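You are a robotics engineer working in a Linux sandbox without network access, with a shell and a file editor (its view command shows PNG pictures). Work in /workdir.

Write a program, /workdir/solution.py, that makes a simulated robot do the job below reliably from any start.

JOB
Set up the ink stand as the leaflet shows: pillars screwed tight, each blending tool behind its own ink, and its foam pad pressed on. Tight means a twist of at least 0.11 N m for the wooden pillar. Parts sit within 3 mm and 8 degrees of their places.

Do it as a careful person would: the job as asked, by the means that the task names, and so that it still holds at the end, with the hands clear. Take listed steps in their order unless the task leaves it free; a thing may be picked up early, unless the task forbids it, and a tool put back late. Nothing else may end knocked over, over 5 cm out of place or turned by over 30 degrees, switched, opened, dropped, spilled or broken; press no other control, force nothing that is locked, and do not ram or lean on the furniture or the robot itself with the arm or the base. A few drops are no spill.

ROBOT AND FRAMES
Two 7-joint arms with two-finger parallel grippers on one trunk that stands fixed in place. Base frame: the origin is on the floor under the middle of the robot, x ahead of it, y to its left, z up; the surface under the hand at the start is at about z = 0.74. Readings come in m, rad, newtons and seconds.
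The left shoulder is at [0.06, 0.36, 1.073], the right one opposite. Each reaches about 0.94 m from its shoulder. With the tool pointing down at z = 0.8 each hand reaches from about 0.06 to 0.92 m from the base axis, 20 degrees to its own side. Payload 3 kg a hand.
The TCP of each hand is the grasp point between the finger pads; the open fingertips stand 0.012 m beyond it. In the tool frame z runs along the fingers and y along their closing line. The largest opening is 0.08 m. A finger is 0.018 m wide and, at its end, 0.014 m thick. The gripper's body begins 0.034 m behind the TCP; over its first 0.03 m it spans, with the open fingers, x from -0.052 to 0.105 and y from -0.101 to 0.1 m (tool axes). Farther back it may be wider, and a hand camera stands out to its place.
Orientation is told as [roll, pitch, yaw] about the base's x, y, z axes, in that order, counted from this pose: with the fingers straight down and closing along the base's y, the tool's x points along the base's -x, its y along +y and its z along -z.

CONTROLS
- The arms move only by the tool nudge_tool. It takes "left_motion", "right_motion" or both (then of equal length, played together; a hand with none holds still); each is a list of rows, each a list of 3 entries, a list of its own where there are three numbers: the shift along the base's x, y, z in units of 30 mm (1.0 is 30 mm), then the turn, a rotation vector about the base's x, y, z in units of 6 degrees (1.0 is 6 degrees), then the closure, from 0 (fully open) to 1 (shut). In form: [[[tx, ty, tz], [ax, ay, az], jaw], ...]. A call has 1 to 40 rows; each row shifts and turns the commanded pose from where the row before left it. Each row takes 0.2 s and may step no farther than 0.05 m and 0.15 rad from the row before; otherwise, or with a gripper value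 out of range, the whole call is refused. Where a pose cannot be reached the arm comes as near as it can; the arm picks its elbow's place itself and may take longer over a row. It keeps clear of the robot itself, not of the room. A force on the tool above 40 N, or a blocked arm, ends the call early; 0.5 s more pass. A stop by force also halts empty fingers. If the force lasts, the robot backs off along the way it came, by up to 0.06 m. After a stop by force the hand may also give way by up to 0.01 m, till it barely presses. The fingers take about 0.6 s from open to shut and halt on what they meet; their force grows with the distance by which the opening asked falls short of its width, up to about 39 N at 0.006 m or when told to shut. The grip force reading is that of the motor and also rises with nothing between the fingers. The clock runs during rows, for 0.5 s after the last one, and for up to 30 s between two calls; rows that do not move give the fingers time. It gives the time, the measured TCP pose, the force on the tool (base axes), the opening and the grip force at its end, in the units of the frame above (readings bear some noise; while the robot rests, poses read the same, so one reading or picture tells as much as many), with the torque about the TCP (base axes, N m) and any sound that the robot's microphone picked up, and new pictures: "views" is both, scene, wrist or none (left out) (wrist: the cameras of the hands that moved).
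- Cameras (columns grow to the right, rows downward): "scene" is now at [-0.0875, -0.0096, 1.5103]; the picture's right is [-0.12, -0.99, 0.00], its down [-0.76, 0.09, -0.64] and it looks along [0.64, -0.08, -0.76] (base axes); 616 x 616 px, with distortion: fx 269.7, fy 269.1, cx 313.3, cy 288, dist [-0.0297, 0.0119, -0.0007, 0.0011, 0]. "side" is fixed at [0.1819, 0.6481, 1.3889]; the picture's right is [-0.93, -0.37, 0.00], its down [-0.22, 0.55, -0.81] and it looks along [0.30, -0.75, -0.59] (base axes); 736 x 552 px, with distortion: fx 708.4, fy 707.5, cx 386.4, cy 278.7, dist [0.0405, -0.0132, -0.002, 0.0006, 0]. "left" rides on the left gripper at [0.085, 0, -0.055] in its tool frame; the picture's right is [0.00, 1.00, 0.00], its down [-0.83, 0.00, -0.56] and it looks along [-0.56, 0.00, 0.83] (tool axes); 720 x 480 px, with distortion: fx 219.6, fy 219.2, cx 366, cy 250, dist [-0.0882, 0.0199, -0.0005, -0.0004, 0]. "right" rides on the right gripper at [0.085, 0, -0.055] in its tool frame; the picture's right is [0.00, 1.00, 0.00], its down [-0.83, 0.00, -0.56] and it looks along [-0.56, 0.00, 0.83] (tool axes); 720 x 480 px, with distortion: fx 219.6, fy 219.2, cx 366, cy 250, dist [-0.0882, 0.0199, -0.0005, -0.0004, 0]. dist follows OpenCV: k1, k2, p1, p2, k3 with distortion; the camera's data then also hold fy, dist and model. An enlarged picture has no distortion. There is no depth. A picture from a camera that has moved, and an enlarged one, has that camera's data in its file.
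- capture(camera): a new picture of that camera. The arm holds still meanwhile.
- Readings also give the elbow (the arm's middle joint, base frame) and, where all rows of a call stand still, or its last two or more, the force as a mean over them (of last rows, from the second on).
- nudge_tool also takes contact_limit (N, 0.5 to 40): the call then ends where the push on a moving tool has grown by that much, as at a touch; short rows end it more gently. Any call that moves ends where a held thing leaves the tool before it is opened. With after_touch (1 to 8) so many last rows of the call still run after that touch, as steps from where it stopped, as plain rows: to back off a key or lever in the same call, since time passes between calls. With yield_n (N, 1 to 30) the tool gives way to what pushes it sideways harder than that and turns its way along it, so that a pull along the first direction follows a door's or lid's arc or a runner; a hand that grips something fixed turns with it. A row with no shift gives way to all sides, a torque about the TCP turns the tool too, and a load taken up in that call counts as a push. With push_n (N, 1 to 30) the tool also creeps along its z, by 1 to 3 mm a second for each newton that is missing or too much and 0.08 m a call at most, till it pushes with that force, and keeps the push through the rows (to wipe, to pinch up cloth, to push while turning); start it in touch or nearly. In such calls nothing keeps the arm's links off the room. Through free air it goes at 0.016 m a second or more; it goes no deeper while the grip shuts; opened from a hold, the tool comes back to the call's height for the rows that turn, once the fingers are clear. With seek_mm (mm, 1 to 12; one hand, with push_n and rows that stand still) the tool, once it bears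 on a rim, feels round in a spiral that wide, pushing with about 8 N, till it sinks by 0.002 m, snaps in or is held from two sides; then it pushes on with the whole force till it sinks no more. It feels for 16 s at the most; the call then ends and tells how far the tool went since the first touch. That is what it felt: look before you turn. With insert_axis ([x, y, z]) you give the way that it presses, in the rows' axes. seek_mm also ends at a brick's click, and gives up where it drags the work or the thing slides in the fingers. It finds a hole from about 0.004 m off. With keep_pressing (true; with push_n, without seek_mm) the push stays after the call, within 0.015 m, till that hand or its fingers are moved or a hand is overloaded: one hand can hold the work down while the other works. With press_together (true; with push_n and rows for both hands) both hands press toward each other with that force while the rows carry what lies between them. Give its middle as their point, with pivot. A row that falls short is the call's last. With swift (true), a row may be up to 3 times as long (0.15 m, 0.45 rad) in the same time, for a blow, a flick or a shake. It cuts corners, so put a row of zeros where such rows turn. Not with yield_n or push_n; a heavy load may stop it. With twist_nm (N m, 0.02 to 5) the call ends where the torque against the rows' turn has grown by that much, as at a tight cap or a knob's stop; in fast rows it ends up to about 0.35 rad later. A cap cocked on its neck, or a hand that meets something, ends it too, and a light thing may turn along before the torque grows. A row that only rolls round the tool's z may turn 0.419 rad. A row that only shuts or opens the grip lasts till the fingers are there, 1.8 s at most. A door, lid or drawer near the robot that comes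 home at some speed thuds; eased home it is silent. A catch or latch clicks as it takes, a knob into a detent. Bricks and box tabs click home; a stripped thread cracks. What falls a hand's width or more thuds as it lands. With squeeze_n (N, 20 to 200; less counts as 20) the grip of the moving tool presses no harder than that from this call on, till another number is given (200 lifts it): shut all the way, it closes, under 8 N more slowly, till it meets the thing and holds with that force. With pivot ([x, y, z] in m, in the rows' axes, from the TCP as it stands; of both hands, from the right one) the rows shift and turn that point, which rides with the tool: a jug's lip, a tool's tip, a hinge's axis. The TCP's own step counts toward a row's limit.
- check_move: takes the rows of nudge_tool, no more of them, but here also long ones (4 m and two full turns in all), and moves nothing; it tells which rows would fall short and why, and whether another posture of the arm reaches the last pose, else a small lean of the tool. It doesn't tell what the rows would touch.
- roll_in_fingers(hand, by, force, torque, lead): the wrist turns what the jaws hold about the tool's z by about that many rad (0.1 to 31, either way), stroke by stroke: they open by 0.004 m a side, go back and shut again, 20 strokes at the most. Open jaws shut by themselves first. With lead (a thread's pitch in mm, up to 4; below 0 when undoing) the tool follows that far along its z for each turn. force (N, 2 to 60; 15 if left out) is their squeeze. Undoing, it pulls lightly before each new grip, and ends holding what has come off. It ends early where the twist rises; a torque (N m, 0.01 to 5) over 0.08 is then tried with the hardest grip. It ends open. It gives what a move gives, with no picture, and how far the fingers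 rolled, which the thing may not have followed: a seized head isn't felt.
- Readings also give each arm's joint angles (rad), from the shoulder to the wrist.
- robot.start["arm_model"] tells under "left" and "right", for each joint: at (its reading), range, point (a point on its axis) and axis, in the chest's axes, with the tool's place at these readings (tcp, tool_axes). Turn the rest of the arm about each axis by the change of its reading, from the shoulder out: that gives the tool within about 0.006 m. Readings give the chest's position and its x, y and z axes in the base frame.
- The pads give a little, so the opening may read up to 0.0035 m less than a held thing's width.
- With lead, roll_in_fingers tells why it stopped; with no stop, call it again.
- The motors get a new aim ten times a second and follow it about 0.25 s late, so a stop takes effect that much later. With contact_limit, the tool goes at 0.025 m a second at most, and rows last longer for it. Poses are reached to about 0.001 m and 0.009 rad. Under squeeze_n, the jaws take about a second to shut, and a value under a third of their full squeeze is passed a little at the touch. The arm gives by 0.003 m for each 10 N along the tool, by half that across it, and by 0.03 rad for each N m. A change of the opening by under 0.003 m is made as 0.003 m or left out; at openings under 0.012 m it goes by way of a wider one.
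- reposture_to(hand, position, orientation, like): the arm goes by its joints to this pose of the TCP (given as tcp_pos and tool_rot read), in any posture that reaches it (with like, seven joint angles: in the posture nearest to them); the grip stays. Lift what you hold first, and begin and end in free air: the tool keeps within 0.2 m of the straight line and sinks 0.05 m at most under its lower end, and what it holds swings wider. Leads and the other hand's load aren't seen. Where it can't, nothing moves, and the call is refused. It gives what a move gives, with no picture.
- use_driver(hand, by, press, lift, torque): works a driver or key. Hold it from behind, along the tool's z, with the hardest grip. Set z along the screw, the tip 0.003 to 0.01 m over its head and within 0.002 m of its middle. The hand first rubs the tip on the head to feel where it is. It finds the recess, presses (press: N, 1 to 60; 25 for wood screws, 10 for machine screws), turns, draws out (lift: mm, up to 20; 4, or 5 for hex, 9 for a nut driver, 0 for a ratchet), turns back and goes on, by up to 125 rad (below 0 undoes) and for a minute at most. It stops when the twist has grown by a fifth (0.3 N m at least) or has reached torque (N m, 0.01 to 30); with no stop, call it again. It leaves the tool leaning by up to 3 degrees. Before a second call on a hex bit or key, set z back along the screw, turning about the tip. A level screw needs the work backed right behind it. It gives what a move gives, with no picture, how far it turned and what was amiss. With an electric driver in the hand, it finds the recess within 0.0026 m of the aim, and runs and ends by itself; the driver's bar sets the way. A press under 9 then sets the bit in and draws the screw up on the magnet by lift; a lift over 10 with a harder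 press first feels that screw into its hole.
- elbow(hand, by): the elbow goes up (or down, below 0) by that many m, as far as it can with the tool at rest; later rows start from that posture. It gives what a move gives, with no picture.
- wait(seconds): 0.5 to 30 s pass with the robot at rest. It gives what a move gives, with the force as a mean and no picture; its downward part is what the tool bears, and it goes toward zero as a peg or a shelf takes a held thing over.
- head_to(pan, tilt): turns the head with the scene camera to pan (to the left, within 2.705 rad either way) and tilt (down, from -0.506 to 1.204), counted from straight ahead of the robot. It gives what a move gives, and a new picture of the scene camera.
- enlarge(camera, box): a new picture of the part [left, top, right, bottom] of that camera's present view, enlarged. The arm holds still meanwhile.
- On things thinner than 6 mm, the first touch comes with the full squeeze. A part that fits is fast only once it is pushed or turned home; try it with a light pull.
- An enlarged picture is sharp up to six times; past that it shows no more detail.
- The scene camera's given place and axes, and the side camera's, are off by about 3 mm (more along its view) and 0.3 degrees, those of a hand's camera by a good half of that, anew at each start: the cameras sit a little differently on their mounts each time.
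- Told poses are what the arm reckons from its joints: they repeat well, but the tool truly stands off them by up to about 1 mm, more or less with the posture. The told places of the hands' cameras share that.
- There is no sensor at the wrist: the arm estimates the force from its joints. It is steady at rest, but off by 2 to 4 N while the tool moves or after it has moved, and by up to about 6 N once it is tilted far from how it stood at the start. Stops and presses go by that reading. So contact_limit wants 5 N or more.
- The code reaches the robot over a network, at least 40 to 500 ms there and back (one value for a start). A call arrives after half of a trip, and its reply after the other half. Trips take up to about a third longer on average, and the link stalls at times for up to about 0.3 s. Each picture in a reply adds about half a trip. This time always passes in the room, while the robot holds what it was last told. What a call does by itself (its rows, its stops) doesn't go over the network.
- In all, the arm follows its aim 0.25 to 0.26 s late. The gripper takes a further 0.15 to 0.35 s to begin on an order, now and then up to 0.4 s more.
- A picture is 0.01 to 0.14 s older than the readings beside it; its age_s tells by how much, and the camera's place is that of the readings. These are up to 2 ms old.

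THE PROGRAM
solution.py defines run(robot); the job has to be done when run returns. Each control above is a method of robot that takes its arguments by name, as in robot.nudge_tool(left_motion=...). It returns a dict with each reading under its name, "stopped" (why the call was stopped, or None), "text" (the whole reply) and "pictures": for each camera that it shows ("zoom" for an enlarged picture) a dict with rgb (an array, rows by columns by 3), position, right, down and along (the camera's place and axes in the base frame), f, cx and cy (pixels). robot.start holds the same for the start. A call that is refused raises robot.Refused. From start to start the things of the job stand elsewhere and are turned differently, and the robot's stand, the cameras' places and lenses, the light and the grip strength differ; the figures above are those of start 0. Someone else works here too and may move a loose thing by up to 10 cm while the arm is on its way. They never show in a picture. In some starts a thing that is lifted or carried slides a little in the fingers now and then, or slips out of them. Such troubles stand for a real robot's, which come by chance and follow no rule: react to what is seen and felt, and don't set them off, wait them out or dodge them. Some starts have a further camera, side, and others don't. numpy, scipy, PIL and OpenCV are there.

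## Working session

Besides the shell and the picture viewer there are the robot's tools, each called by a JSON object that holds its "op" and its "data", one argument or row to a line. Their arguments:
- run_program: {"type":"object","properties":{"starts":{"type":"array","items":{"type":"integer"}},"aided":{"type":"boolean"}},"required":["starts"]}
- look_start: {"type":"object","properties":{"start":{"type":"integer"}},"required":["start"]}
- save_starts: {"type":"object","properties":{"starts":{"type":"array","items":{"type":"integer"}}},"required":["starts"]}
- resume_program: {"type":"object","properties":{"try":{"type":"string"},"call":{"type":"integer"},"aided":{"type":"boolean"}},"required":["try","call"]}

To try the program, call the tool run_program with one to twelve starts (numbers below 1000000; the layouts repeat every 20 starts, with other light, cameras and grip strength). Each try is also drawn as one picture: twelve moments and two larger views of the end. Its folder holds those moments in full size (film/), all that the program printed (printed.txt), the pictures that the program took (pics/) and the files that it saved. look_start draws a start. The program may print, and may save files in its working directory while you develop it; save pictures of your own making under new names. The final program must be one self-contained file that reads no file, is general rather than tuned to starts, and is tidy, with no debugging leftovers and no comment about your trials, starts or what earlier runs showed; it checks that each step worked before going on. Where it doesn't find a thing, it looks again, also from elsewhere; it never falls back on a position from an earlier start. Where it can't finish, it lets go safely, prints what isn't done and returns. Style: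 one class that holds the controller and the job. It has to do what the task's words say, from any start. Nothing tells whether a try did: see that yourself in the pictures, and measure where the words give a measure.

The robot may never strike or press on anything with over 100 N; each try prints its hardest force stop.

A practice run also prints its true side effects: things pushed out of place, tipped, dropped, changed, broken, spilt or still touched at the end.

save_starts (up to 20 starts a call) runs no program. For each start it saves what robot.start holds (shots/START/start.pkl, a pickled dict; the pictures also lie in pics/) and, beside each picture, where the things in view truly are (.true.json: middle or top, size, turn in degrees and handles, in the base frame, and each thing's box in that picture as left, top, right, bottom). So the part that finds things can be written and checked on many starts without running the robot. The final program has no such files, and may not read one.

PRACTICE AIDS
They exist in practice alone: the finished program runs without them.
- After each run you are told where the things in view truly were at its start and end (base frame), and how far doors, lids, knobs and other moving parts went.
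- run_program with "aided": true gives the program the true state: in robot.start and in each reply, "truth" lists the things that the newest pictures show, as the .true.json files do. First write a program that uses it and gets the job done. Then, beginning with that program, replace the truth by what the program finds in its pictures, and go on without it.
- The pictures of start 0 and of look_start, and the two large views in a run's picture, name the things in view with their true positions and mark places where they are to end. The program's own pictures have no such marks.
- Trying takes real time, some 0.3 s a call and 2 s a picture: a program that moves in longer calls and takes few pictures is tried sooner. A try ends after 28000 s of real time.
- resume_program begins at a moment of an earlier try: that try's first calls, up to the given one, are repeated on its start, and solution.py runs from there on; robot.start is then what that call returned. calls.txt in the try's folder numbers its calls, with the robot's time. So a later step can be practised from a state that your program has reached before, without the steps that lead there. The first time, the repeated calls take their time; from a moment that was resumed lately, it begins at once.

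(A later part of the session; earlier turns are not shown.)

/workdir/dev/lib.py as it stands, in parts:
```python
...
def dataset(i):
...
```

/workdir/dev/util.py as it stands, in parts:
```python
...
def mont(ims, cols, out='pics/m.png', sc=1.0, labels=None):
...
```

```bash
cd /workdir && ls -la . src dev runs && cat src/p1_head.py src/p2_geom.py
```

```text
.:
total 48
drwxr-xr-x  9 agent agent 4096 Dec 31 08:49 .
drwxr-xr-x 22 root  root  4096 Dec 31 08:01 ..
drwxr-xr-x  2 agent agent 4096 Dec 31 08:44 data
drwxr-xr-x  2 agent agent 4096 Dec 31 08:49 dev
drwxr-xr-x  2 agent agent 4096 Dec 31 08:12 pics
drwxr-xr-x 26 agent agent 4096 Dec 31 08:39 runs
drwxr-xr-x 22 agent agent 4096 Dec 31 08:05 shots
-rw-r--r--  1 agent agent 6129 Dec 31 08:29 solution.py
drwxr-xr-x  2 agent agent 4096 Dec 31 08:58 src
drwxr-xr-x  3 agent agent 4096 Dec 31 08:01 start0

dev:
total 24
drwxr-xr-x 2 agent agent 4096 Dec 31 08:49 .
drwxr-xr-x 9 agent agent 4096 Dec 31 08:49 ..
-rw-r--r-- 1 agent agent 2467 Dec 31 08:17 base0.py
-rw-r--r-- 1 agent agent 2105 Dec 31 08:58 lib.py
-rw-r--r-- 1 agent agent  560 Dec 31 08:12 mont.py
-rw-r--r-- 1 agent agent 1991 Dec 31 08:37 util.py

runs:
total 104
drwxr-xr-x 26 agent agent 4096 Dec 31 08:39 .
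drwxr-xr-x  9 agent agent 4096 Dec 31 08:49 ..
drwxr-xr-x  4 agent agent 4096 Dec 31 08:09 002_start0
drwxr-xr-x  4 agent agent 4096 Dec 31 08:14 003_start3
drwxr-xr-x  4 agent agent 4096 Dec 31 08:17 004_start3
drwxr-xr-x  4 agent agent 4096 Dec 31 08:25 005_start3
drwxr-xr-x  4 agent agent 4096 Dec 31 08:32 006_start0
drwxr-xr-x  4 agent agent 4096 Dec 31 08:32 006_start1
drwxr-xr-x  4 agent agent 4096 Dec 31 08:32 006_start2
drwxr-xr-x  4 agent agent 4096 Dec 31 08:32 006_start3
drwxr-xr-x  4 agent agent 4096 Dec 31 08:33 006_start4
drwxr-xr-x  4 agent agent 4096 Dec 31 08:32 006_start5
drwxr-xr-x  4 agent agent 4096 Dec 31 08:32 006_start6
drwxr-xr-x  4 agent agent 4096 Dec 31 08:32 006_start7
drwxr-xr-x  4 agent agent 4096 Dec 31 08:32 006_start8
drwxr-xr-x  4 agent agent 4096 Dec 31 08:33 006_start9
drwxr-xr-x  4 agent agent 4096 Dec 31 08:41 007_start10
drwxr-xr-x  4 agent agent 4096 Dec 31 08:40 007_start11
drwxr-xr-x  4 agent agent 4096 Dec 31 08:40 007_start12
drwxr-xr-x  4 agent agent 4096 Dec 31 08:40 007_start13
drwxr-xr-x  4 agent agent 4096 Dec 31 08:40 007_start14
drwxr-xr-x  4 agent agent 4096 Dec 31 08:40 007_start15
drwxr-xr-x  4 agent agent 4096 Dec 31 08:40 007_start16
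drwxr-xr-x  4 agent agent 4096 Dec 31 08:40 007_start17
drwxr-xr-x  4 agent agent 4096 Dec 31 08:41 007_start18
drwxr-xr-x  4 agent agent 4096 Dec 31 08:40 007_start19

src:
total 28
drwxr-xr-x 2 agent agent 4096 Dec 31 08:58 .
drwxr-xr-x 9 agent agent 4096 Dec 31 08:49 ..
-rw-r--r-- 1 agent agent 3246 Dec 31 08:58 p1_head.py
-rw-r--r-- 1 agent agent 3391 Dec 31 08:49 p2_geom.py
-rw-r--r-- 1 agent agent 9620 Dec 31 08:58 p3_vision.py
"""Sets up the ink stand as its leaflet shows, with two arms and their cameras.

Poses are 4 x 4 matrices in the base frame, lengths are metres and angles radians.
Things are found by fitting the edges of their known shapes to enlarged pictures.
"""
import itertools
from types import SimpleNamespace

import cv2
import numpy as np
from scipy.spatial.transform import Rotation

HANDS = ("left", "right")
SIDE = {"left": 1.0, "right": -1.0}
UP = np.array([0.0, 0.0, 1.0])
TABLE_Z = 0.74

# The kit, in the frame of the base plate: middle of its top, x from the pockets to the studs.
BOARD_LEVEL, TABLE_LEVEL = -0.018, -0.028
STUD_X, STUD_Y, STUD_HEIGHT = 0.030, 0.128, 0.012
POCKET_X, POCKET_HALF, POCKET_DEPTH = -0.032, 0.01675, 0.006
PLACES_Y = (0.088, 0.044, 0.0, -0.044, -0.088)
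PILLAR_LENGTH, PIN_LENGTH = 0.062, 0.015
RAIL_THICKNESS = 0.008
HEAD_HEIGHT, HANDLE_LENGTH = 0.015, 0.052
PAD_HEIGHT = 0.011


def box(x0, x1, y0, y1, z0, z1):
    low, high = np.array([x0, y0, z0]), np.array([x1, y1, z1])
    return "box", (low + high) / 2, np.abs(high - low) / 2


def cylinder(radius, z0, z1, x=0.0, y=0.0):
    return "cylinder", np.array([x, y, (z0 + z1) / 2]), np.array([radius, radius, (z1 - z0) / 2])


SOLIDS = {
    "plate": [box(-0.06, 0.06, -0.146, 0.146, BOARD_LEVEL, 0)]
    + [cylinder(0.003, 0, STUD_HEIGHT, STUD_X, y) for y in (-STUD_Y, STUD_Y)],
    "pillar": [cylinder(0.012, -0.031, 0.031), cylinder(0.003, 0.031, 0.031 + PIN_LENGTH)],
    "rail": [box(-0.02, 0.02, -0.142, 0.142, -0.004, 0.004)],
    "cube": [box(-0.0156, 0.0156, -0.0156, 0.0156, -0.0096, 0.001),
             box(-0.0152, 0.0152, -0.0152, 0.0152, 0.001, 0.0097)],
    "tool": [cylinder(0.015, -0.0075, 0.0075), cylinder(0.0075, -0.0075 - HANDLE_LENGTH, -0.0075)],
    "pad": [cylinder(0.0147, -0.0055, 0.0047)],
}

# Edges to look for. The last figure is 1 where the inside is the brighter side, -1 where it is
# the darker one and 0 where any change of colour will do.
#   rect: x, y, z, half x, half y     ring: x, y, z, radius
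#   flanks: z0, z1, radius            corners: z0, z1, half side
EDGES = {
    "plate": [("rect", 0, 0, 0, 0.06, 0.146, 1)]
    + [("rect", POCKET_X, y, 0, POCKET_HALF, POCKET_HALF, -1) for y in PLACES_Y],
    "pillar": [("flanks", -0.03, 0.03, 0.012, 0), ("ring", 0, 0, -0.031, 0.012, 0),
               ("ring", 0, 0, 0.031, 0.012, 0), ("flanks", 0.032, 0.042, 0.003, 0)],
    "rail": [("rect", 0, 0, 0.004, 0.02, 0.142, 0)]
    + [("ring", 0, y, 0.004, 0.0083, -1) for y in PLACES_Y]
    + [("ring", 0, y, 0.004, 0.0037, -1) for y in (-STUD_Y, STUD_Y)],
    "cube": [("ring", 0, 0, 0.01, 0.0121, 1), ("ring", 0, 0, 0.01, 0.0111, -1),
             ("rect", 0, 0, 0.01, 0.0132, 0.0132, 0), ("rect", 0, 0, 0.0097, 0.0152, 0.0152, 0),
             ("rect", 0, 0, 0.001, 0.0155, 0.0155, -1), ("rect", 0, 0, -0.0096, 0.0156, 0.0156, 0),
             ("corners", -0.009, 0.009, 0.0154, 0)],
    "tool": [("ring", 0, 0, 0.0075, 0.015, 0), ("ring", 0, 0, -0.0075, 0.015, 0),
             ("flanks", -0.007, 0.007, 0.015, 0), ("flanks", -0.045, -0.01, 0.0075, -1)],
    "pad": [("ring", 0, 0, 0.0047, 0.0147, 0), ("ring", 0, 0, -0.002, 0.015, 0),
            ("ring", 0, 0, -0.0055, 0.015, 0), ("flanks", -0.005, 0.004, 0.015, 0)],
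}


# ---------------------------------------------------------------- geometry

def frame(rotation=None, position=(0, 0, 0)):
    pose = np.eye(4)
    if rotation is not None:
        pose[:3, :3] = rotation
    pose[:3, 3] = position
    return pose


def spin(x=0.0, y=0.0, z=0.0):
    """The rotation matrix of a rotation vector."""
    return cv2.Rodrigues(np.array([x, y, z], float))[0]


def shift(x=0.0, y=0.0, z=0.0):
    return frame(None, (x, y, z))


def inverse(pose):
    return frame(pose[:3, :3].T, -pose[:3, :3].T @ pose[:3, 3])


def apply(pose, points):
    return np.asarray(points, float) @ pose[:3, :3].T + pose[:3, 3]


def unit(vector):
    return vector / np.maximum(np.linalg.norm(vector, axis=-1, keepdims=True), 1e-12)


def wrap(angle):
    return (angle + np.pi) % (2 * np.pi) - np.pi


def heading(vector):
    return float(np.arctan2(vector[1], vector[0]))


def swing(start, end):
    """The rotation vector of the shortest turn from one direction to another."""
    axis = np.cross(start, end)
    return unit(axis) * np.arctan2(np.linalg.norm(axis), np.dot(start, end))


def tilt_of(pose):
    return float(np.arccos(np.clip(pose[2, 2], -1, 1)))


def difference(pose, other):
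    """The shift and the rotation vector that lead from other to pose."""
    turn = Rotation.from_matrix(pose[:3, :3] @ other[:3, :3].T).as_rotvec()
    return np.r_[pose[:3, 3] - other[:3, 3], turn]


def stepped(pose, step):
    return frame(spin(*step[3:]) @ pose[:3, :3], pose[:3, 3] + step[:3])


def apart(pose, other):
    return float(np.linalg.norm(pose[:3, 3] - other[:3, 3]))


def placed(solids, pose):
    """Solids as (shape, transform into the solid's own frame, half sizes)."""
    return [(shape, inverse(pose @ shift(*middle)), half) for shape, middle, half in solids]


def corners_of(solids):
    signs = np.array(list(itertools.product((-1, 1), repeat=3)))
    return np.concatenate([middle + signs * half for _, middle, half in solids])


def distance_to(solids, points):
    """How far each point is from the nearest of the placed solids; below zero inside one."""
    nearest = np.full(len(points), np.inf)
    for shape, into, half in solids:
        local = np.abs(apply(into, points))
        if shape == "box":
            out = local - half
        else:
            out = np.c_[np.hypot(local[:, 0], local[:, 1]), local[:, 2]] - half[1:]
        outside = np.sqrt((np.maximum(out, 0) ** 2).sum(1))
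        nearest = np.minimum(nearest, outside + np.minimum(out.max(1), 0))
    return nearest


def hidden(solids, points, eye, margin):
    """Which points have one of the placed solids, grown by margin, between them and the eye."""
    covered = np.zeros(len(points), bool)
    for shape, into, half in solids:
        start = apply(into, points)
        way = apply(into, eye) - start + 1e-12
        ends = np.stack([(-half - margin - start) / way, (half + margin - start) / way])
        enter, leave = ends.min(0), ends.max(0)
        if shape == "cylinder":
            a = (way[:, :2] ** 2).sum(1)
            b = (way[:, :2] * start[:, :2]).sum(1)
            c = (start[:, :2] ** 2).sum(1) - (half[0] + margin) ** 2
            root = np.sqrt(np.maximum(b * b - a * c, 0))
            enter[:, 0], leave[:, 0] = (-b - root) / a, (-b + root) / a
        covered |= np.maximum(enter.max(1), 0) < np.minimum(leave.min(1), 1)
    return covered
```

```bash
cd /workdir && cat src/p3_vision.py && cat dev/lib.py dev/util.py dev/base0.py && cat solution.py
```

```text
# ---------------------------------------------------------------- pictures

def camera_pose(picture):
    axes = np.column_stack([picture["right"], picture["down"], picture["along"]])
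    return frame(Rotation.from_matrix(axes).as_matrix(), picture["position"])


def make_view(picture, pose, gains=(1, 1, 1), screens=()):
    """An undistorted picture with its camera; screens are the solids that may hide things in it."""
    image = picture["rgb"].astype(np.float32) * np.float32(gains)
    return SimpleNamespace(pose=pose, f=picture["f"], middle=np.array([picture["cx"], picture["cy"]]),
                           image=image, blurred={}, screens=list(screens))


def project(view, points):
    local = apply(inverse(view.pose), points)
    return view.f * local[..., :2] / np.maximum(local[..., 2:], 1e-3) + view.middle


def on_level(view, pixels, z):
    """Where the rays through the pixels meet the level z."""
    flat = (np.asarray(pixels, float) - view.middle) / view.f
    rays = np.concatenate([flat, np.ones_like(flat[..., :1])], -1) @ view.pose[:3, :3].T
    return view.pose[:3, 3] + rays * (z - view.pose[2, 3]) / np.minimum(rays[..., 2:], -1e-6)


def inside(view, pixels, border=2):
    rows, columns = view.image.shape[:2]
    return ((pixels >= border) & (pixels <= [columns - 1 - border, rows - 1 - border])).all(-1)


def sample(image, pixels):
    spots = np.float32(pixels).reshape(len(pixels), -1, 2)
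    values = cv2.remap(image, spots, None, cv2.INTER_LINEAR, borderMode=cv2.BORDER_REPLICATE)
    return values.reshape(np.shape(pixels)[:-1] + image.shape[2:])


def smoothed(view, sigma):
    level = int(np.clip(np.round(2 * np.log2(sigma / 0.7)), 0, 8))
    if level not in view.blurred:
        view.blurred[level] = cv2.GaussianBlur(view.image, (0, 0), 0.7 * 2 ** (level / 2))
    return view.blurred[level]


def edge_samples(edge, eye, spacing):
    """Points on one edge of a shape, with the edge's direction and the outward one at each."""
    name, *size, _ = edge
    if name == "ring":
        x, y, z, radius = size
        angles = np.linspace(0, 2 * np.pi, max(10, int(2 * np.pi * radius / spacing)), endpoint=False)
        outward = np.c_[np.cos(angles), np.sin(angles), 0 * angles]
        return [x, y, z] + radius * outward, outward[:, [1, 0, 2]] * [-1, 1, 0], outward
    lines = []
    if name == "rect":
        x, y, z, half_x, half_y = size
        for way in (-1, 1):
            lines.append(([x + way * half_x, y, z], [0, 1, 0], half_y - 0.002, [way, 0, 0]))
            lines.append(([x, y + way * half_y, z], [1, 0, 0], half_x - 0.002, [0, way, 0]))
    else:
        z0, z1, radius = size
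        for way in (-1, 1):
            angle = heading(eye) + way * np.arccos(min(1, radius / (np.hypot(eye[0], eye[1]) + 1e-9)))
            out = np.array([np.cos(angle), np.sin(angle), 0])
            out = np.sign(out) if name == "corners" else out
            if np.hypot(eye[0], eye[1]) > 2 * radius:
                lines.append((radius * out + UP * (z0 + z1) / 2, UP, (z1 - z0) / 2, out))
    rows = [np.zeros((0, 9))]
    for middle, along, half, out in lines:
        steps = np.linspace(-half, half, max(3, int(2 * half / spacing) + 1))[:, None]
        rows.append(np.r_[middle, along, out] + steps * np.r_[along, np.zeros(6)])
    return np.hsplit(np.concatenate(rows), 3)


def outline(kind, pose, view, screened=True):
    """The edge points of a thing that the view shows."""
    eye = apply(inverse(pose), view.pose[:3, 3])
    spacing = 0.003 if kind in ("plate", "rail") else 0.002
    parts = [edge_samples(edge, eye, spacing) for edge in EDGES[kind]]
    index = np.concatenate([np.full(len(part[0]), k) for k, part in enumerate(parts)])
    local, along, outward = (np.concatenate(column) for column in zip(*parts))
    points = apply(pose, local)
    pixels = project(view, points)
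    tangent = unit(project(view, apply(pose, local + 1e-4 * along)) - pixels)
    normal = tangent[:, ::-1] * [1, -1]
    out = project(view, apply(pose, local + 1e-4 * outward)) - pixels
    normal *= np.where((normal * out).sum(1) < 0, -1, 1)[:, None]
    shown = ~hidden(placed(SOLIDS[kind], np.eye(4)), local, eye, -0.0002)
    whole = int(shown.sum())
    if screened:
        shown &= inside(view, pixels) & ~hidden(view.screens, points, view.pose[:3, 3], 0.0005)
    sign = np.array([edge[-1] for edge in EDGES[kind]])[index]
    return SimpleNamespace(points=points[shown], pixels=pixels[shown], normal=normal[shown],
                           sign=sign[shown], index=index[shown], whole=whole)


def contrast(change, level, sign):
    """How strongly a change of colour, from the inside outward, speaks for an edge of that sign."""
    grey = change.mean(-1)
    tint = np.sqrt(((change - grey[..., None]) ** 2).sum(-1))
    strength = np.where(sign == 0, np.hypot(grey, tint), np.maximum(-sign * grey, 0))
    return strength / (level.mean(-1) + 40)


def find_edges(kind, pose, view, reach):
    """Looks across a thing's outline, up to reach to either side, for the edges in the picture."""
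    found = outline(kind, pose, view)
    if len(found.points) < 6:
        return None
    local = apply(inverse(view.pose), found.points)
    found.scale = local[:, 2] / view.f
    step = np.maximum(reach / found.scale / 10, 0.3)
    blur = max(0.7, 0.8 * float(np.median(step)))
    across = np.arange(-12, 13)[None, :, None, None] * (step[:, None] * found.normal)[:, None, None]
    along = np.arange(-2, 3)[None, None, :, None] * 1.5 * blur * (found.normal[:, ::-1] * [1, -1])[:, None, None]
    profile = sample(smoothed(view, blur), found.pixels[:, None, None] + across + along).mean(2)
    slope = (profile[:, 2:] - profile[:, :-2]) * (np.hypot(blur, 1.0) / step)[:, None, None]
    strength = contrast(slope, profile[:, 1:-1], found.sign[:, None])
    left, middle, right = strength[:, :-2], strength[:, 1:-1], strength[:, 2:]
    merit = np.where((middle >= left) & (middle > right), np.sqrt(np.minimum(middle, 0.25)), 0)
    best = (merit * np.exp(-0.5 * (np.arange(-10, 11) / 9) ** 2)).argmax(1)
    left, middle, right, merit = (a[np.arange(len(best)), best] for a in (left, middle, right, merit))
    fraction = np.clip(0.5 * (right - left) / np.maximum(2 * middle - left - right, 1e-9), -0.5, 0.5)
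    found.offset = (best - 10 + fraction) * step * found.scale
    found.trust = np.where(merit > 0, np.clip((middle - 0.015) / 0.05, 0, 1), 0)
    lean = -(found.normal * local[:, :2]).sum(1) / local[:, 2]
    found.direction = np.c_[found.normal, lean] @ view.pose[:3, :3].T
    found.noise = np.hypot(0.5 * found.scale, 0.00012)
    return found


def robust_step(jacobian, found, reach, drift, freedom):
    """The least-squares step that explains the edge offsets; outliers lose their weight."""
    offset, trust, noise = (np.concatenate([getattr(f, key) for f in found])
                            for key in ("offset", "trust", "noise"))
    stiffness = np.linalg.inv(freedom @ freedom.T)
    step = np.zeros(len(drift))
    for width in (0.6, 0.4, 0.25, 0.15):
        spread = np.maximum(width * reach, 1.5 * noise)
        weight = 0.2 * trust / (1 + ((offset - jacobian @ step) / spread) ** 2) ** 2 / spread ** 2
        step = np.linalg.solve((jacobian.T * weight) @ jacobian + stiffness,
                               jacobian.T @ (weight * offset) - stiffness @ drift)
    return step


def motion_jacobian(found, centre):
    return np.c_[found.direction, np.cross(found.points - centre, found.direction)]


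def agreement(found):
    """The share of an outline that lies on edges; an outline that is mostly hidden counts less."""
    if not found:
        return 0.0
    hits = sum((f.trust * np.exp(-0.5 * (f.offset / (3 * f.noise)) ** 2)).sum() for f in found)
    return float(hits / sum(max(len(f.points), min(40, 0.5 * f.whole)) for f in found))


def fit(kind, guess, views, freedom, reach=0.003, axes=np.eye(3)):
    """Fits a shape to the views. freedom is how far each of the six motions, along axes, may be off."""
    freedom = np.kron(np.eye(2), axes) @ np.diag(freedom)
    pose, found = guess, []
    for width in np.r_[reach, np.geomspace(reach, 0.0008, 4), 0.0008]:
        found = [f for f in (find_edges(kind, pose, view, width) for view in views) if f]
        if not found:
            break
        jacobian = np.concatenate([motion_jacobian(f, pose[:3, 3]) for f in found])
        pose = stepped(pose, robust_step(jacobian, found, width, difference(pose, guess), freedom))
    return pose, agreement(found)


def fit_mount(plate, views):
    """Fits the plate and the error of a hand camera's mount together, from several sides."""
    told = [view.pose for view in views]
    freedom = np.diag([0.01, 0.01, 0.0005, 0.002, 0.002, 0.02] + [0.002] * 3 + [0.004] * 3)
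    total, correction, found = np.zeros(12), np.eye(4), []
    for width in (0.005, 0.004, 0.003, 0.002, 0.0012, 0.001, 0.001):
        pairs = [(view, find_edges("plate", plate, view, width)) for view in views]
        found = [f for _, f in pairs if f]
        if not found:
            break
        jacobian = np.concatenate([
            np.c_[motion_jacobian(f, plate[:3, 3]),
                  -motion_jacobian(f, view.pose[:3, 3]) @ np.kron(np.eye(2), view.pose[:3, :3])]
            for view, f in pairs if f])
        step = robust_step(jacobian, found, width, total, freedom)
        total += step
        plate, correction = stepped(plate, step[:6]), correction @ stepped(np.eye(4), step[6:])
        for view, pose in zip(views, told):
            view.pose = pose @ correction
    return plate, correction, agreement(found)
import sys, glob
sys.path.insert(0, '/workdir/dev')
from util import *
for f in sorted(glob.glob('/workdir/src/p[1-4]*.py')): exec(compile(open(f).read(), f, 'exec'))
def draw(view, items, crop=None, size=360):
    im = np.clip(view.image, 0, 255).astype(np.uint8).copy(); sc=1; off=np.zeros(2)
    if crop is not None:
        c = project(view, crop[0]); z = apply(inverse(view.pose), crop[0])[2]; h = crop[1] * view.f / z
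        sc = size / (2 * h); off = c - h
        im = cv2.warpAffine(im, np.array([[sc, 0, -off[0] * sc], [0, sc, -off[1] * sc]]), (size, size), flags=cv2.INTER_CUBIC)
    for kind, pose in items:
        for p in (outline(kind, pose, view).pixels - off) * sc: cv2.circle(im, tuple(int(round(x * 8)) for x in p), 6, (255, 0, 255), -1, cv2.LINE_AA, 3)
    return im
def true_plate(T): return shift(*(np.array(T['five hole rail']['centre']) + [-0.13, 0, 0.004]))
R0=np.diag([-1.,1,-1])
MOUNT0=frame(np.column_stack([[0,1,0],[-0.82727,0,-0.56181],[-0.56181,0,0.82727]]),[0.085,0,-0.055])
def tool_of(p):
    h=p['hand']; return frame(Rotation.from_euler('xyz',p['reading'][h+'_tool_rot']).as_matrix()@R0,p['reading'][h+'_tcp_pos'])
def grey_gains(views, plate):
    pts=apply(plate,[(x,y,0) for x in np.linspace(0,.05,6) for y in np.linspace(-.1,.1,15)])
    c=np.concatenate([sample(smoothed(v,2),project(v,pts)) for v in views]); c=c[c.max(1)<=max(245,np.percentile(c.max(1),20))]
    m=np.median(c/c.mean(1,keepdims=True),0); return 1/m
def dataset(i):
    import os
    log,T=loadlog(f'/workdir/data/{i}'); P=true_plate(T); V={}; fn=f'/tmp/cal{i}.pkl'
    if not os.path.exists(fn):
        cal={}
        for h in HANDS:
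            views=[make_view(log[f'cal_{h}_{k}'],tool_of(log[f'cal_{h}_{k}'])@MOUNT0) for k in range(4)]
            pl,c,q=fit_mount(P,views); cal[h]=(pl,c,grey_gains(views,pl))
        pickle.dump(cal,open(fn,'wb'))
    cal=pickle.load(open(fn,'rb'))
    for k,p in log.items():
        if p.get('hand') in HANDS: V[k]=make_view(p,tool_of(p)@MOUNT0@cal[p['hand']][1],cal[p['hand']][2]); V[k].tool=tool_of(p)
    return V,T,{h:cal[h][0] for h in HANDS},log
import json, numpy as np, cv2, glob
from PIL import Image
np.set_printoptions(precision=4, suppress=True, linewidth=160)
def load(path):
    path = path[:-4] if path.endswith('.png') else path
    c = json.load(open(path + '.json'))
    for k in ('position', 'right', 'down', 'along', 'dist'):
        if k in c: c[k] = np.array(c[k], float)
    c['rgb'] = np.array(Image.open(path + '.png').convert('RGB'))
    return c
def ray(c, uv):
    uv = np.atleast_2d(np.array(uv, float))
    K = np.array([[c['f'], 0, c['cx']], [0, c.get('fy', c['f']), c['cy']], [0, 0, 1]])
    n = cv2.undistortPoints(uv[:, None], K, c.get('dist', np.zeros(5)))[:, 0]
    d = n[:, :1] * c['right'] + n[:, 1:] * c['down'] + c['along']
    return d / np.linalg.norm(d, axis=1, keepdims=True)
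def onz(c, uv, z):
    d = ray(c, uv); return c['position'] + d * ((z - c['position'][2]) / d[:, 2:])
def tri(*obs):
    A = np.zeros((3, 3)); b = np.zeros(3); Ms=[]
    for c, uv in obs:
        d = ray(c, uv)[0]; M = np.eye(3) - np.outer(d, d); A += M; b += M @ c['position']; Ms.append((M,c['position']))
    P = np.linalg.solve(A, b)
    return P, [round(float(np.linalg.norm(M@(P-p)))*1000,2) for M,p in Ms]
import pickle
def loadlog(d):
    log = pickle.load(open(d + '/log.pkl', 'rb'))
    for v in log.values(): v['rgb'] = cv2.imdecode(v['rgb'], 1)
    return log, json.load(open(d + '/truth.json'))
def mont(ims, cols, out='pics/m.png', sc=1.0, labels=None):
    ims = [cv2.resize(np.ascontiguousarray(i), None, fx=sc, fy=sc, interpolation=cv2.INTER_AREA) for i in ims]
    h = max(i.shape[0] for i in ims); w = max(i.shape[1] for i in ims)
    W = np.zeros((h * ((len(ims) + cols - 1) // cols), w * cols, 3), np.uint8)
    for k, i in enumerate(ims):
        if i.ndim == 2: i = np.dstack([i] * 3)
        if labels: cv2.putText(i, str(labels[k]), (2, 12), 0, 0.45, (255, 0, 255), 1)
        W[k // cols * h:k // cols * h + i.shape[0], k % cols * w:k % cols * w + i.shape[1]] = i
    Image.fromarray(W).save(out)
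import numpy as np, cv2, pickle
from scipy.spatial.transform import Rotation as Rot

R0 = np.diag([-1.0, 1.0, -1.0])

class Ctl:
    def __init__(self, robot):
        self.robot = robot
        self.s = robot.start
        self.jaw = {h: float(np.clip(1 - self.s[h + '_opening'] / 0.08, 0, 1)) for h in ('left', 'right')}
    def pose(self, h):
        return np.array(self.s[h + '_tcp_pos']), Rot.from_euler('xyz', self.s[h + '_tool_rot'])
    def rows(self, h, p=None, r=None, jaw=None, step=0.04, astep=0.14, n=1):
        p0, r0 = self.pose(h)
        p = p0 if p is None else np.array(p, float)
        r = r0 if r is None else r
        if jaw is not None: self.jaw[h] = jaw
        d = p - p0; w = (r * r0.inv()).as_rotvec()
        n = max(n, int(np.ceil(np.linalg.norm(d) / step)), int(np.ceil(np.linalg.norm(w) / astep)))
        return [[list(d / n / 0.03), list(w / n / np.radians(6)), self.jaw[h]]] * n
    def go(self, h, p=None, r=None, jaw=None, step=0.04, n=1, **kw):
        rows = self.rows(h, p, r, jaw, step, n=n)
        self.s = self.robot.nudge_tool(**{h + '_motion': rows}, **kw)
        print(h, 'go', p, '->', self.s[h + '_tcp_pos'], self.s[h + '_tool_rot'], self.s[h + '_contact_force'], self.s[h+'_opening'], self.s['stopped'], self.s['time'])
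        return self.s

def project(cam, P):
    P = np.atleast_2d(P) - cam['position']
    z = P @ cam['along']; x = P @ cam['right'] / z; y = P @ cam['down'] / z
    if cam.get('dist') is not None:
        k1, k2, p1, p2, k3 = cam['dist']; r2 = x * x + y * y
        g = 1 + k1 * r2 + k2 * r2 * r2 + k3 * r2 ** 3
        x, y = x * g + 2 * p1 * x * y + p2 * (r2 + 2 * x * x), y * g + p1 * (r2 + 2 * y * y) + 2 * p2 * x * y
    return np.stack([cam['f'] * x + cam['cx'], cam.get('fy', cam['f']) * y + cam['cy']], -1)

def zoom_at(robot, cam, name, P, radius):
    """enlarge around a 3D point"""
    P = np.array(P, float)
    d = P - cam['position']; d /= np.linalg.norm(d)
    a = np.cross(d, cam['down']); a /= np.linalg.norm(a); b = np.cross(d, a)
    uv = project(cam, [P + radius * (np.cos(t) * a + np.sin(t) * b) for t in np.arange(8) * np.pi / 4])
    lo, hi = uv.min(0), uv.max(0)
    H, W = cam['rgb'].shape[:2]
    box = [int(max(0, lo[0])), int(max(0, lo[1])), int(min(W, hi[0])), int(min(H, hi[1]))]
    z = robot.enlarge(camera=name, box=box)
    p = z['pictures']['zoom']

    return p
def yaw(d, pitch=0, roll=0):
    return Rot.from_euler('xyz', np.radians([roll, pitch, d]))
import numpy as np, cv2, pickle
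from scipy.spatial.transform import Rotation as Rot

R0 = np.diag([-1.0, 1.0, -1.0])

class Ctl:
    def __init__(self, robot):
        self.robot = robot
        self.s = robot.start
        self.jaw = {h: float(np.clip(1 - self.s[h + '_opening'] / 0.08, 0, 1)) for h in ('left', 'right')}
    def pose(self, h):
        return np.array(self.s[h + '_tcp_pos']), Rot.from_euler('xyz', self.s[h + '_tool_rot'])
    def rows(self, h, p=None, r=None, jaw=None, step=0.04, astep=0.14, n=1):
        p0, r0 = self.pose(h)
        p = p0 if p is None else np.array(p, float)
        r = r0 if r is None else r
        if jaw is not None: self.jaw[h] = jaw
        d = p - p0; w = (r * r0.inv()).as_rotvec()
        n = max(n, int(np.ceil(np.linalg.norm(d) / step)), int(np.ceil(np.linalg.norm(w) / astep)))
        return [[list(d / n / 0.03), list(w / n / np.radians(6)), self.jaw[h]]] * n
    def go(self, h, p=None, r=None, jaw=None, step=0.04, n=1, **kw):
        rows = self.rows(h, p, r, jaw, step, n=n)
        self.s = self.robot.nudge_tool(**{h + '_motion': rows}, **kw)
        print(h, 'go', p, '->', self.s[h + '_tcp_pos'], self.s[h + '_tool_rot'], self.s[h + '_contact_force'], self.s[h+'_opening'], self.s['stopped'], self.s['time'])
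        return self.s

def project(cam, P):
    P = np.atleast_2d(P) - cam['position']
    z = P @ cam['along']; x = P @ cam['right'] / z; y = P @ cam['down'] / z
    if cam.get('dist') is not None:
        k1, k2, p1, p2, k3 = cam['dist']; r2 = x * x + y * y
        g = 1 + k1 * r2 + k2 * r2 * r2 + k3 * r2 ** 3
        x, y = x * g + 2 * p1 * x * y + p2 * (r2 + 2 * x * x), y * g + p1 * (r2 + 2 * y * y) + 2 * p2 * x * y
    return np.stack([cam['f'] * x + cam['cx'], cam.get('fy', cam['f']) * y + cam['cy']], -1)

def zoom_at(robot, cam, name, P, radius):
    """enlarge around a 3D point"""
    P = np.array(P, float)
    d = P - cam['position']; d /= np.linalg.norm(d)
    a = np.cross(d, cam['down']); a /= np.linalg.norm(a); b = np.cross(d, a)
    uv = project(cam, [P + radius * (np.cos(t) * a + np.sin(t) * b) for t in np.arange(8) * np.pi / 4])
    lo, hi = uv.min(0), uv.max(0)
    H, W = cam['rgb'].shape[:2]
    box = [int(max(0, lo[0])), int(max(0, lo[1])), int(min(W, hi[0])), int(min(H, hi[1]))]
    z = robot.enlarge(camera=name, box=box)
    p = z['pictures']['zoom']

    return p
def yaw(d, pitch=0, roll=0):
    return Rot.from_euler('xyz', np.radians([roll, pitch, d]))
import json
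def lean(yawdeg, pitchdeg):
    return Rot.from_euler('z', np.radians(yawdeg)) * Rot.from_euler('y', np.radians(pitchdeg))
def run(robot):
    c = Ctl(robot)
    T = {t['name']: t for t in robot.start['truth']}
    json.dump(T, open('truth.json', 'w'))
    rail = np.array(T['five hole rail']['centre']); plate = rail + [-0.13, 0, 0.004]
    log = {}
    def zoomP(cam, name, pts, tag):
        uv = project(cam, pts); lo, hi = uv.min(0), uv.max(0); H, W = cam['rgb'].shape[:2]
        box = [int(max(0, lo[0])), int(max(0, lo[1])), int(min(W, hi[0])), int(min(H, hi[1]))]
        p = robot.enlarge(camera=name, box=box)['pictures']['zoom']
        log[tag] = dict(p, hand=name, reading={k: v for k, v in c.s.items() if k.startswith(name)})
    def boxpts(P, h):
        return np.array([np.array(P) + np.array(h) * [i, j, k] for i in (-1, 1) for j in (-1, 1) for k in (-1, 1)])
    def camnow(h):
        p, r = c.pose(h); R = r.as_matrix() @ R0
        return dict(robot.start['pictures'][h], position=p + R @ [0.085, 0, -0.055], right=R @ [0, 1, 0], down=R @ [-0.8273, 0, -0.5618], along=R @ [-0.5618, 0, 0.8273])
    def go(h, p, r, jaw=None):
        rows = c.rows(h, p, r, jaw); rows = rows + [[[0, 0, 0], [0, 0, 0], rows[-1][2]]] * 2
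        c.s = robot.nudge_tool(**{h + '_motion': rows})
        if c.s['stopped'] or np.linalg.norm(c.pose(h)[0] - p) > 0.003: print('short', h, p, c.pose(h)[0], c.s['stopped'])
    def camgo(h, campos, r):
        go(h, np.array(campos) - r.as_matrix() @ R0 @ [0.085, 0, -0.055], r)
    park = {'left': [0.42, 0.52, 1.08], 'right': [0.42, -0.52, 1.08]}
    for h in park: go(h, park[h], yaw(0))
    cam = robot.head_to(pan=0.0, tilt=0.85)['pictures']['scene']; log['scene'] = cam
    zoomP(cam, 'scene', boxpts([0.58, 0, 0.76], [0.3, 0.5, 0]), 'table')
    zoomP(cam, 'scene', boxpts(plate + [0.3, 0, 0.1], [0.1, 0.28, 0.1]), 'leaflet')
    for h, sg in (('right', 1), ('left', -1)):
        for k, (off, y, p) in enumerate([([-0.06, 0, 0.2], 0, 0), ([0, -0.11 * sg, 0.19], 90 * sg, 0), ([0.03, -0.03 * sg, 0.2], 130 * sg, 10), ([-0.01, 0, 0.17], 45 * sg, 25)]):
            camgo(h, plate + off, lean(y, p))
            zoomP(camnow(h), h, boxpts(plate, [0.07, 0.155, 0]), f'cal_{h}_{k}')
        for k, off in enumerate([[0, -0.2 * sg, 0.33], [0.0, -0.33 * sg, 0.30]]):
            camgo(h, plate + off, lean(0, 18))
            zoomP(camnow(h), h, boxpts(plate + [0.01, off[1], -0.018], [0.2, 0.26, 0]), f'over_{h}_{k}')
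        names = [n for n in T if ('cube' in n) == (h == 'right') and 'rail' not in n]
        rng = np.random.default_rng(int(robot.start['left_tcp_pos'][0] * 1e4))
        if h == 'left': names = list(rng.permutation([n for n in names if 'pad' in n])[:2]) + list(rng.permutation([n for n in names if 'tool' in n])[:2])
        else:
            zoomP(camnow(h), h, boxpts(plate + [0.115, -0.31, 0], [0.07, 0.13, 0.03]), 'pillars_0')
            go(h, plate + [0.07, -0.29, 0.13], yaw(0))
            zoomP(camnow(h), h, boxpts(plate + [0.115, -0.31, 0], [0.06, 0.12, 0.03]), 'pillars_1')
            names = list(rng.permutation(names)[:3])
        for n in names:
            P = np.array(T[n]['centre'])
            if 'tool' in n: P = P + [0, 0, 0.026]
            r = yaw((T[n]['yaw'] + 45) % 90 - 45 if h == 'right' else (-90 if 'tool' in n else 0))
            go(h, [P[0], P[1], max(0.85, P[2] + 0.05)], r)
            zoomP(camnow(h), h, boxpts(P, [0.03, 0.03, 0.015]), n)
        p = c.pose(h)[0]; go(h, p + [0, 0, 0.1], None)
        go(h, park[h], yaw(0))
    for v in log.values(): v['rgb'] = cv2.imencode('.png', v['rgb'])[1]
    pickle.dump(log, open('log.pkl', 'wb'))
```

View /workdir/start0/pics/000_scene.png

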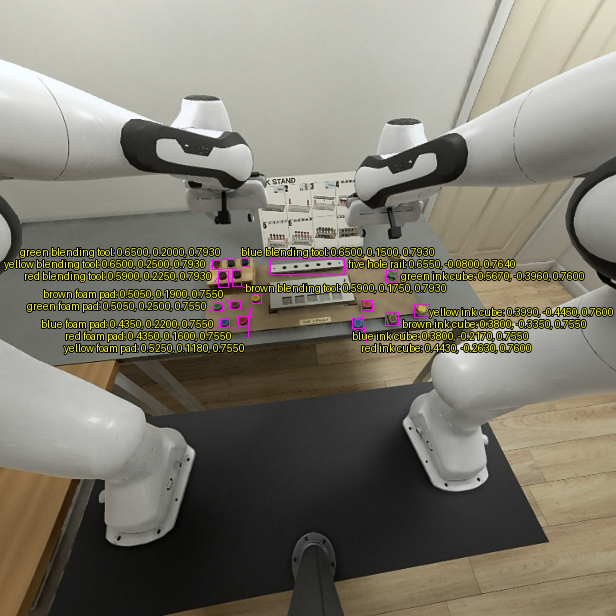

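```bash
cd /workdir && cat > /tmp/a.py <<'E'
import sys; sys.path.insert(0,'dev')
from lib import *
ims=[]
for i in (0,3,8):
    V,T,PL,log=dataset(i)
    for k in ('over_right_0','over_left_0'):
        ims.append(np.clip(V[k].image,0,255).astype(np.uint8))
mont(ims,2)
ims=[]
for i in (0,3,8,14):
    V,T,PL,log=dataset(i)
    ims+= [log['table']['rgb'],log['leaflet']['rgb']]
mont(ims,4,'pics/m2.png',0.8)
E
python /tmp/a.py
```

```text
(no output)
```

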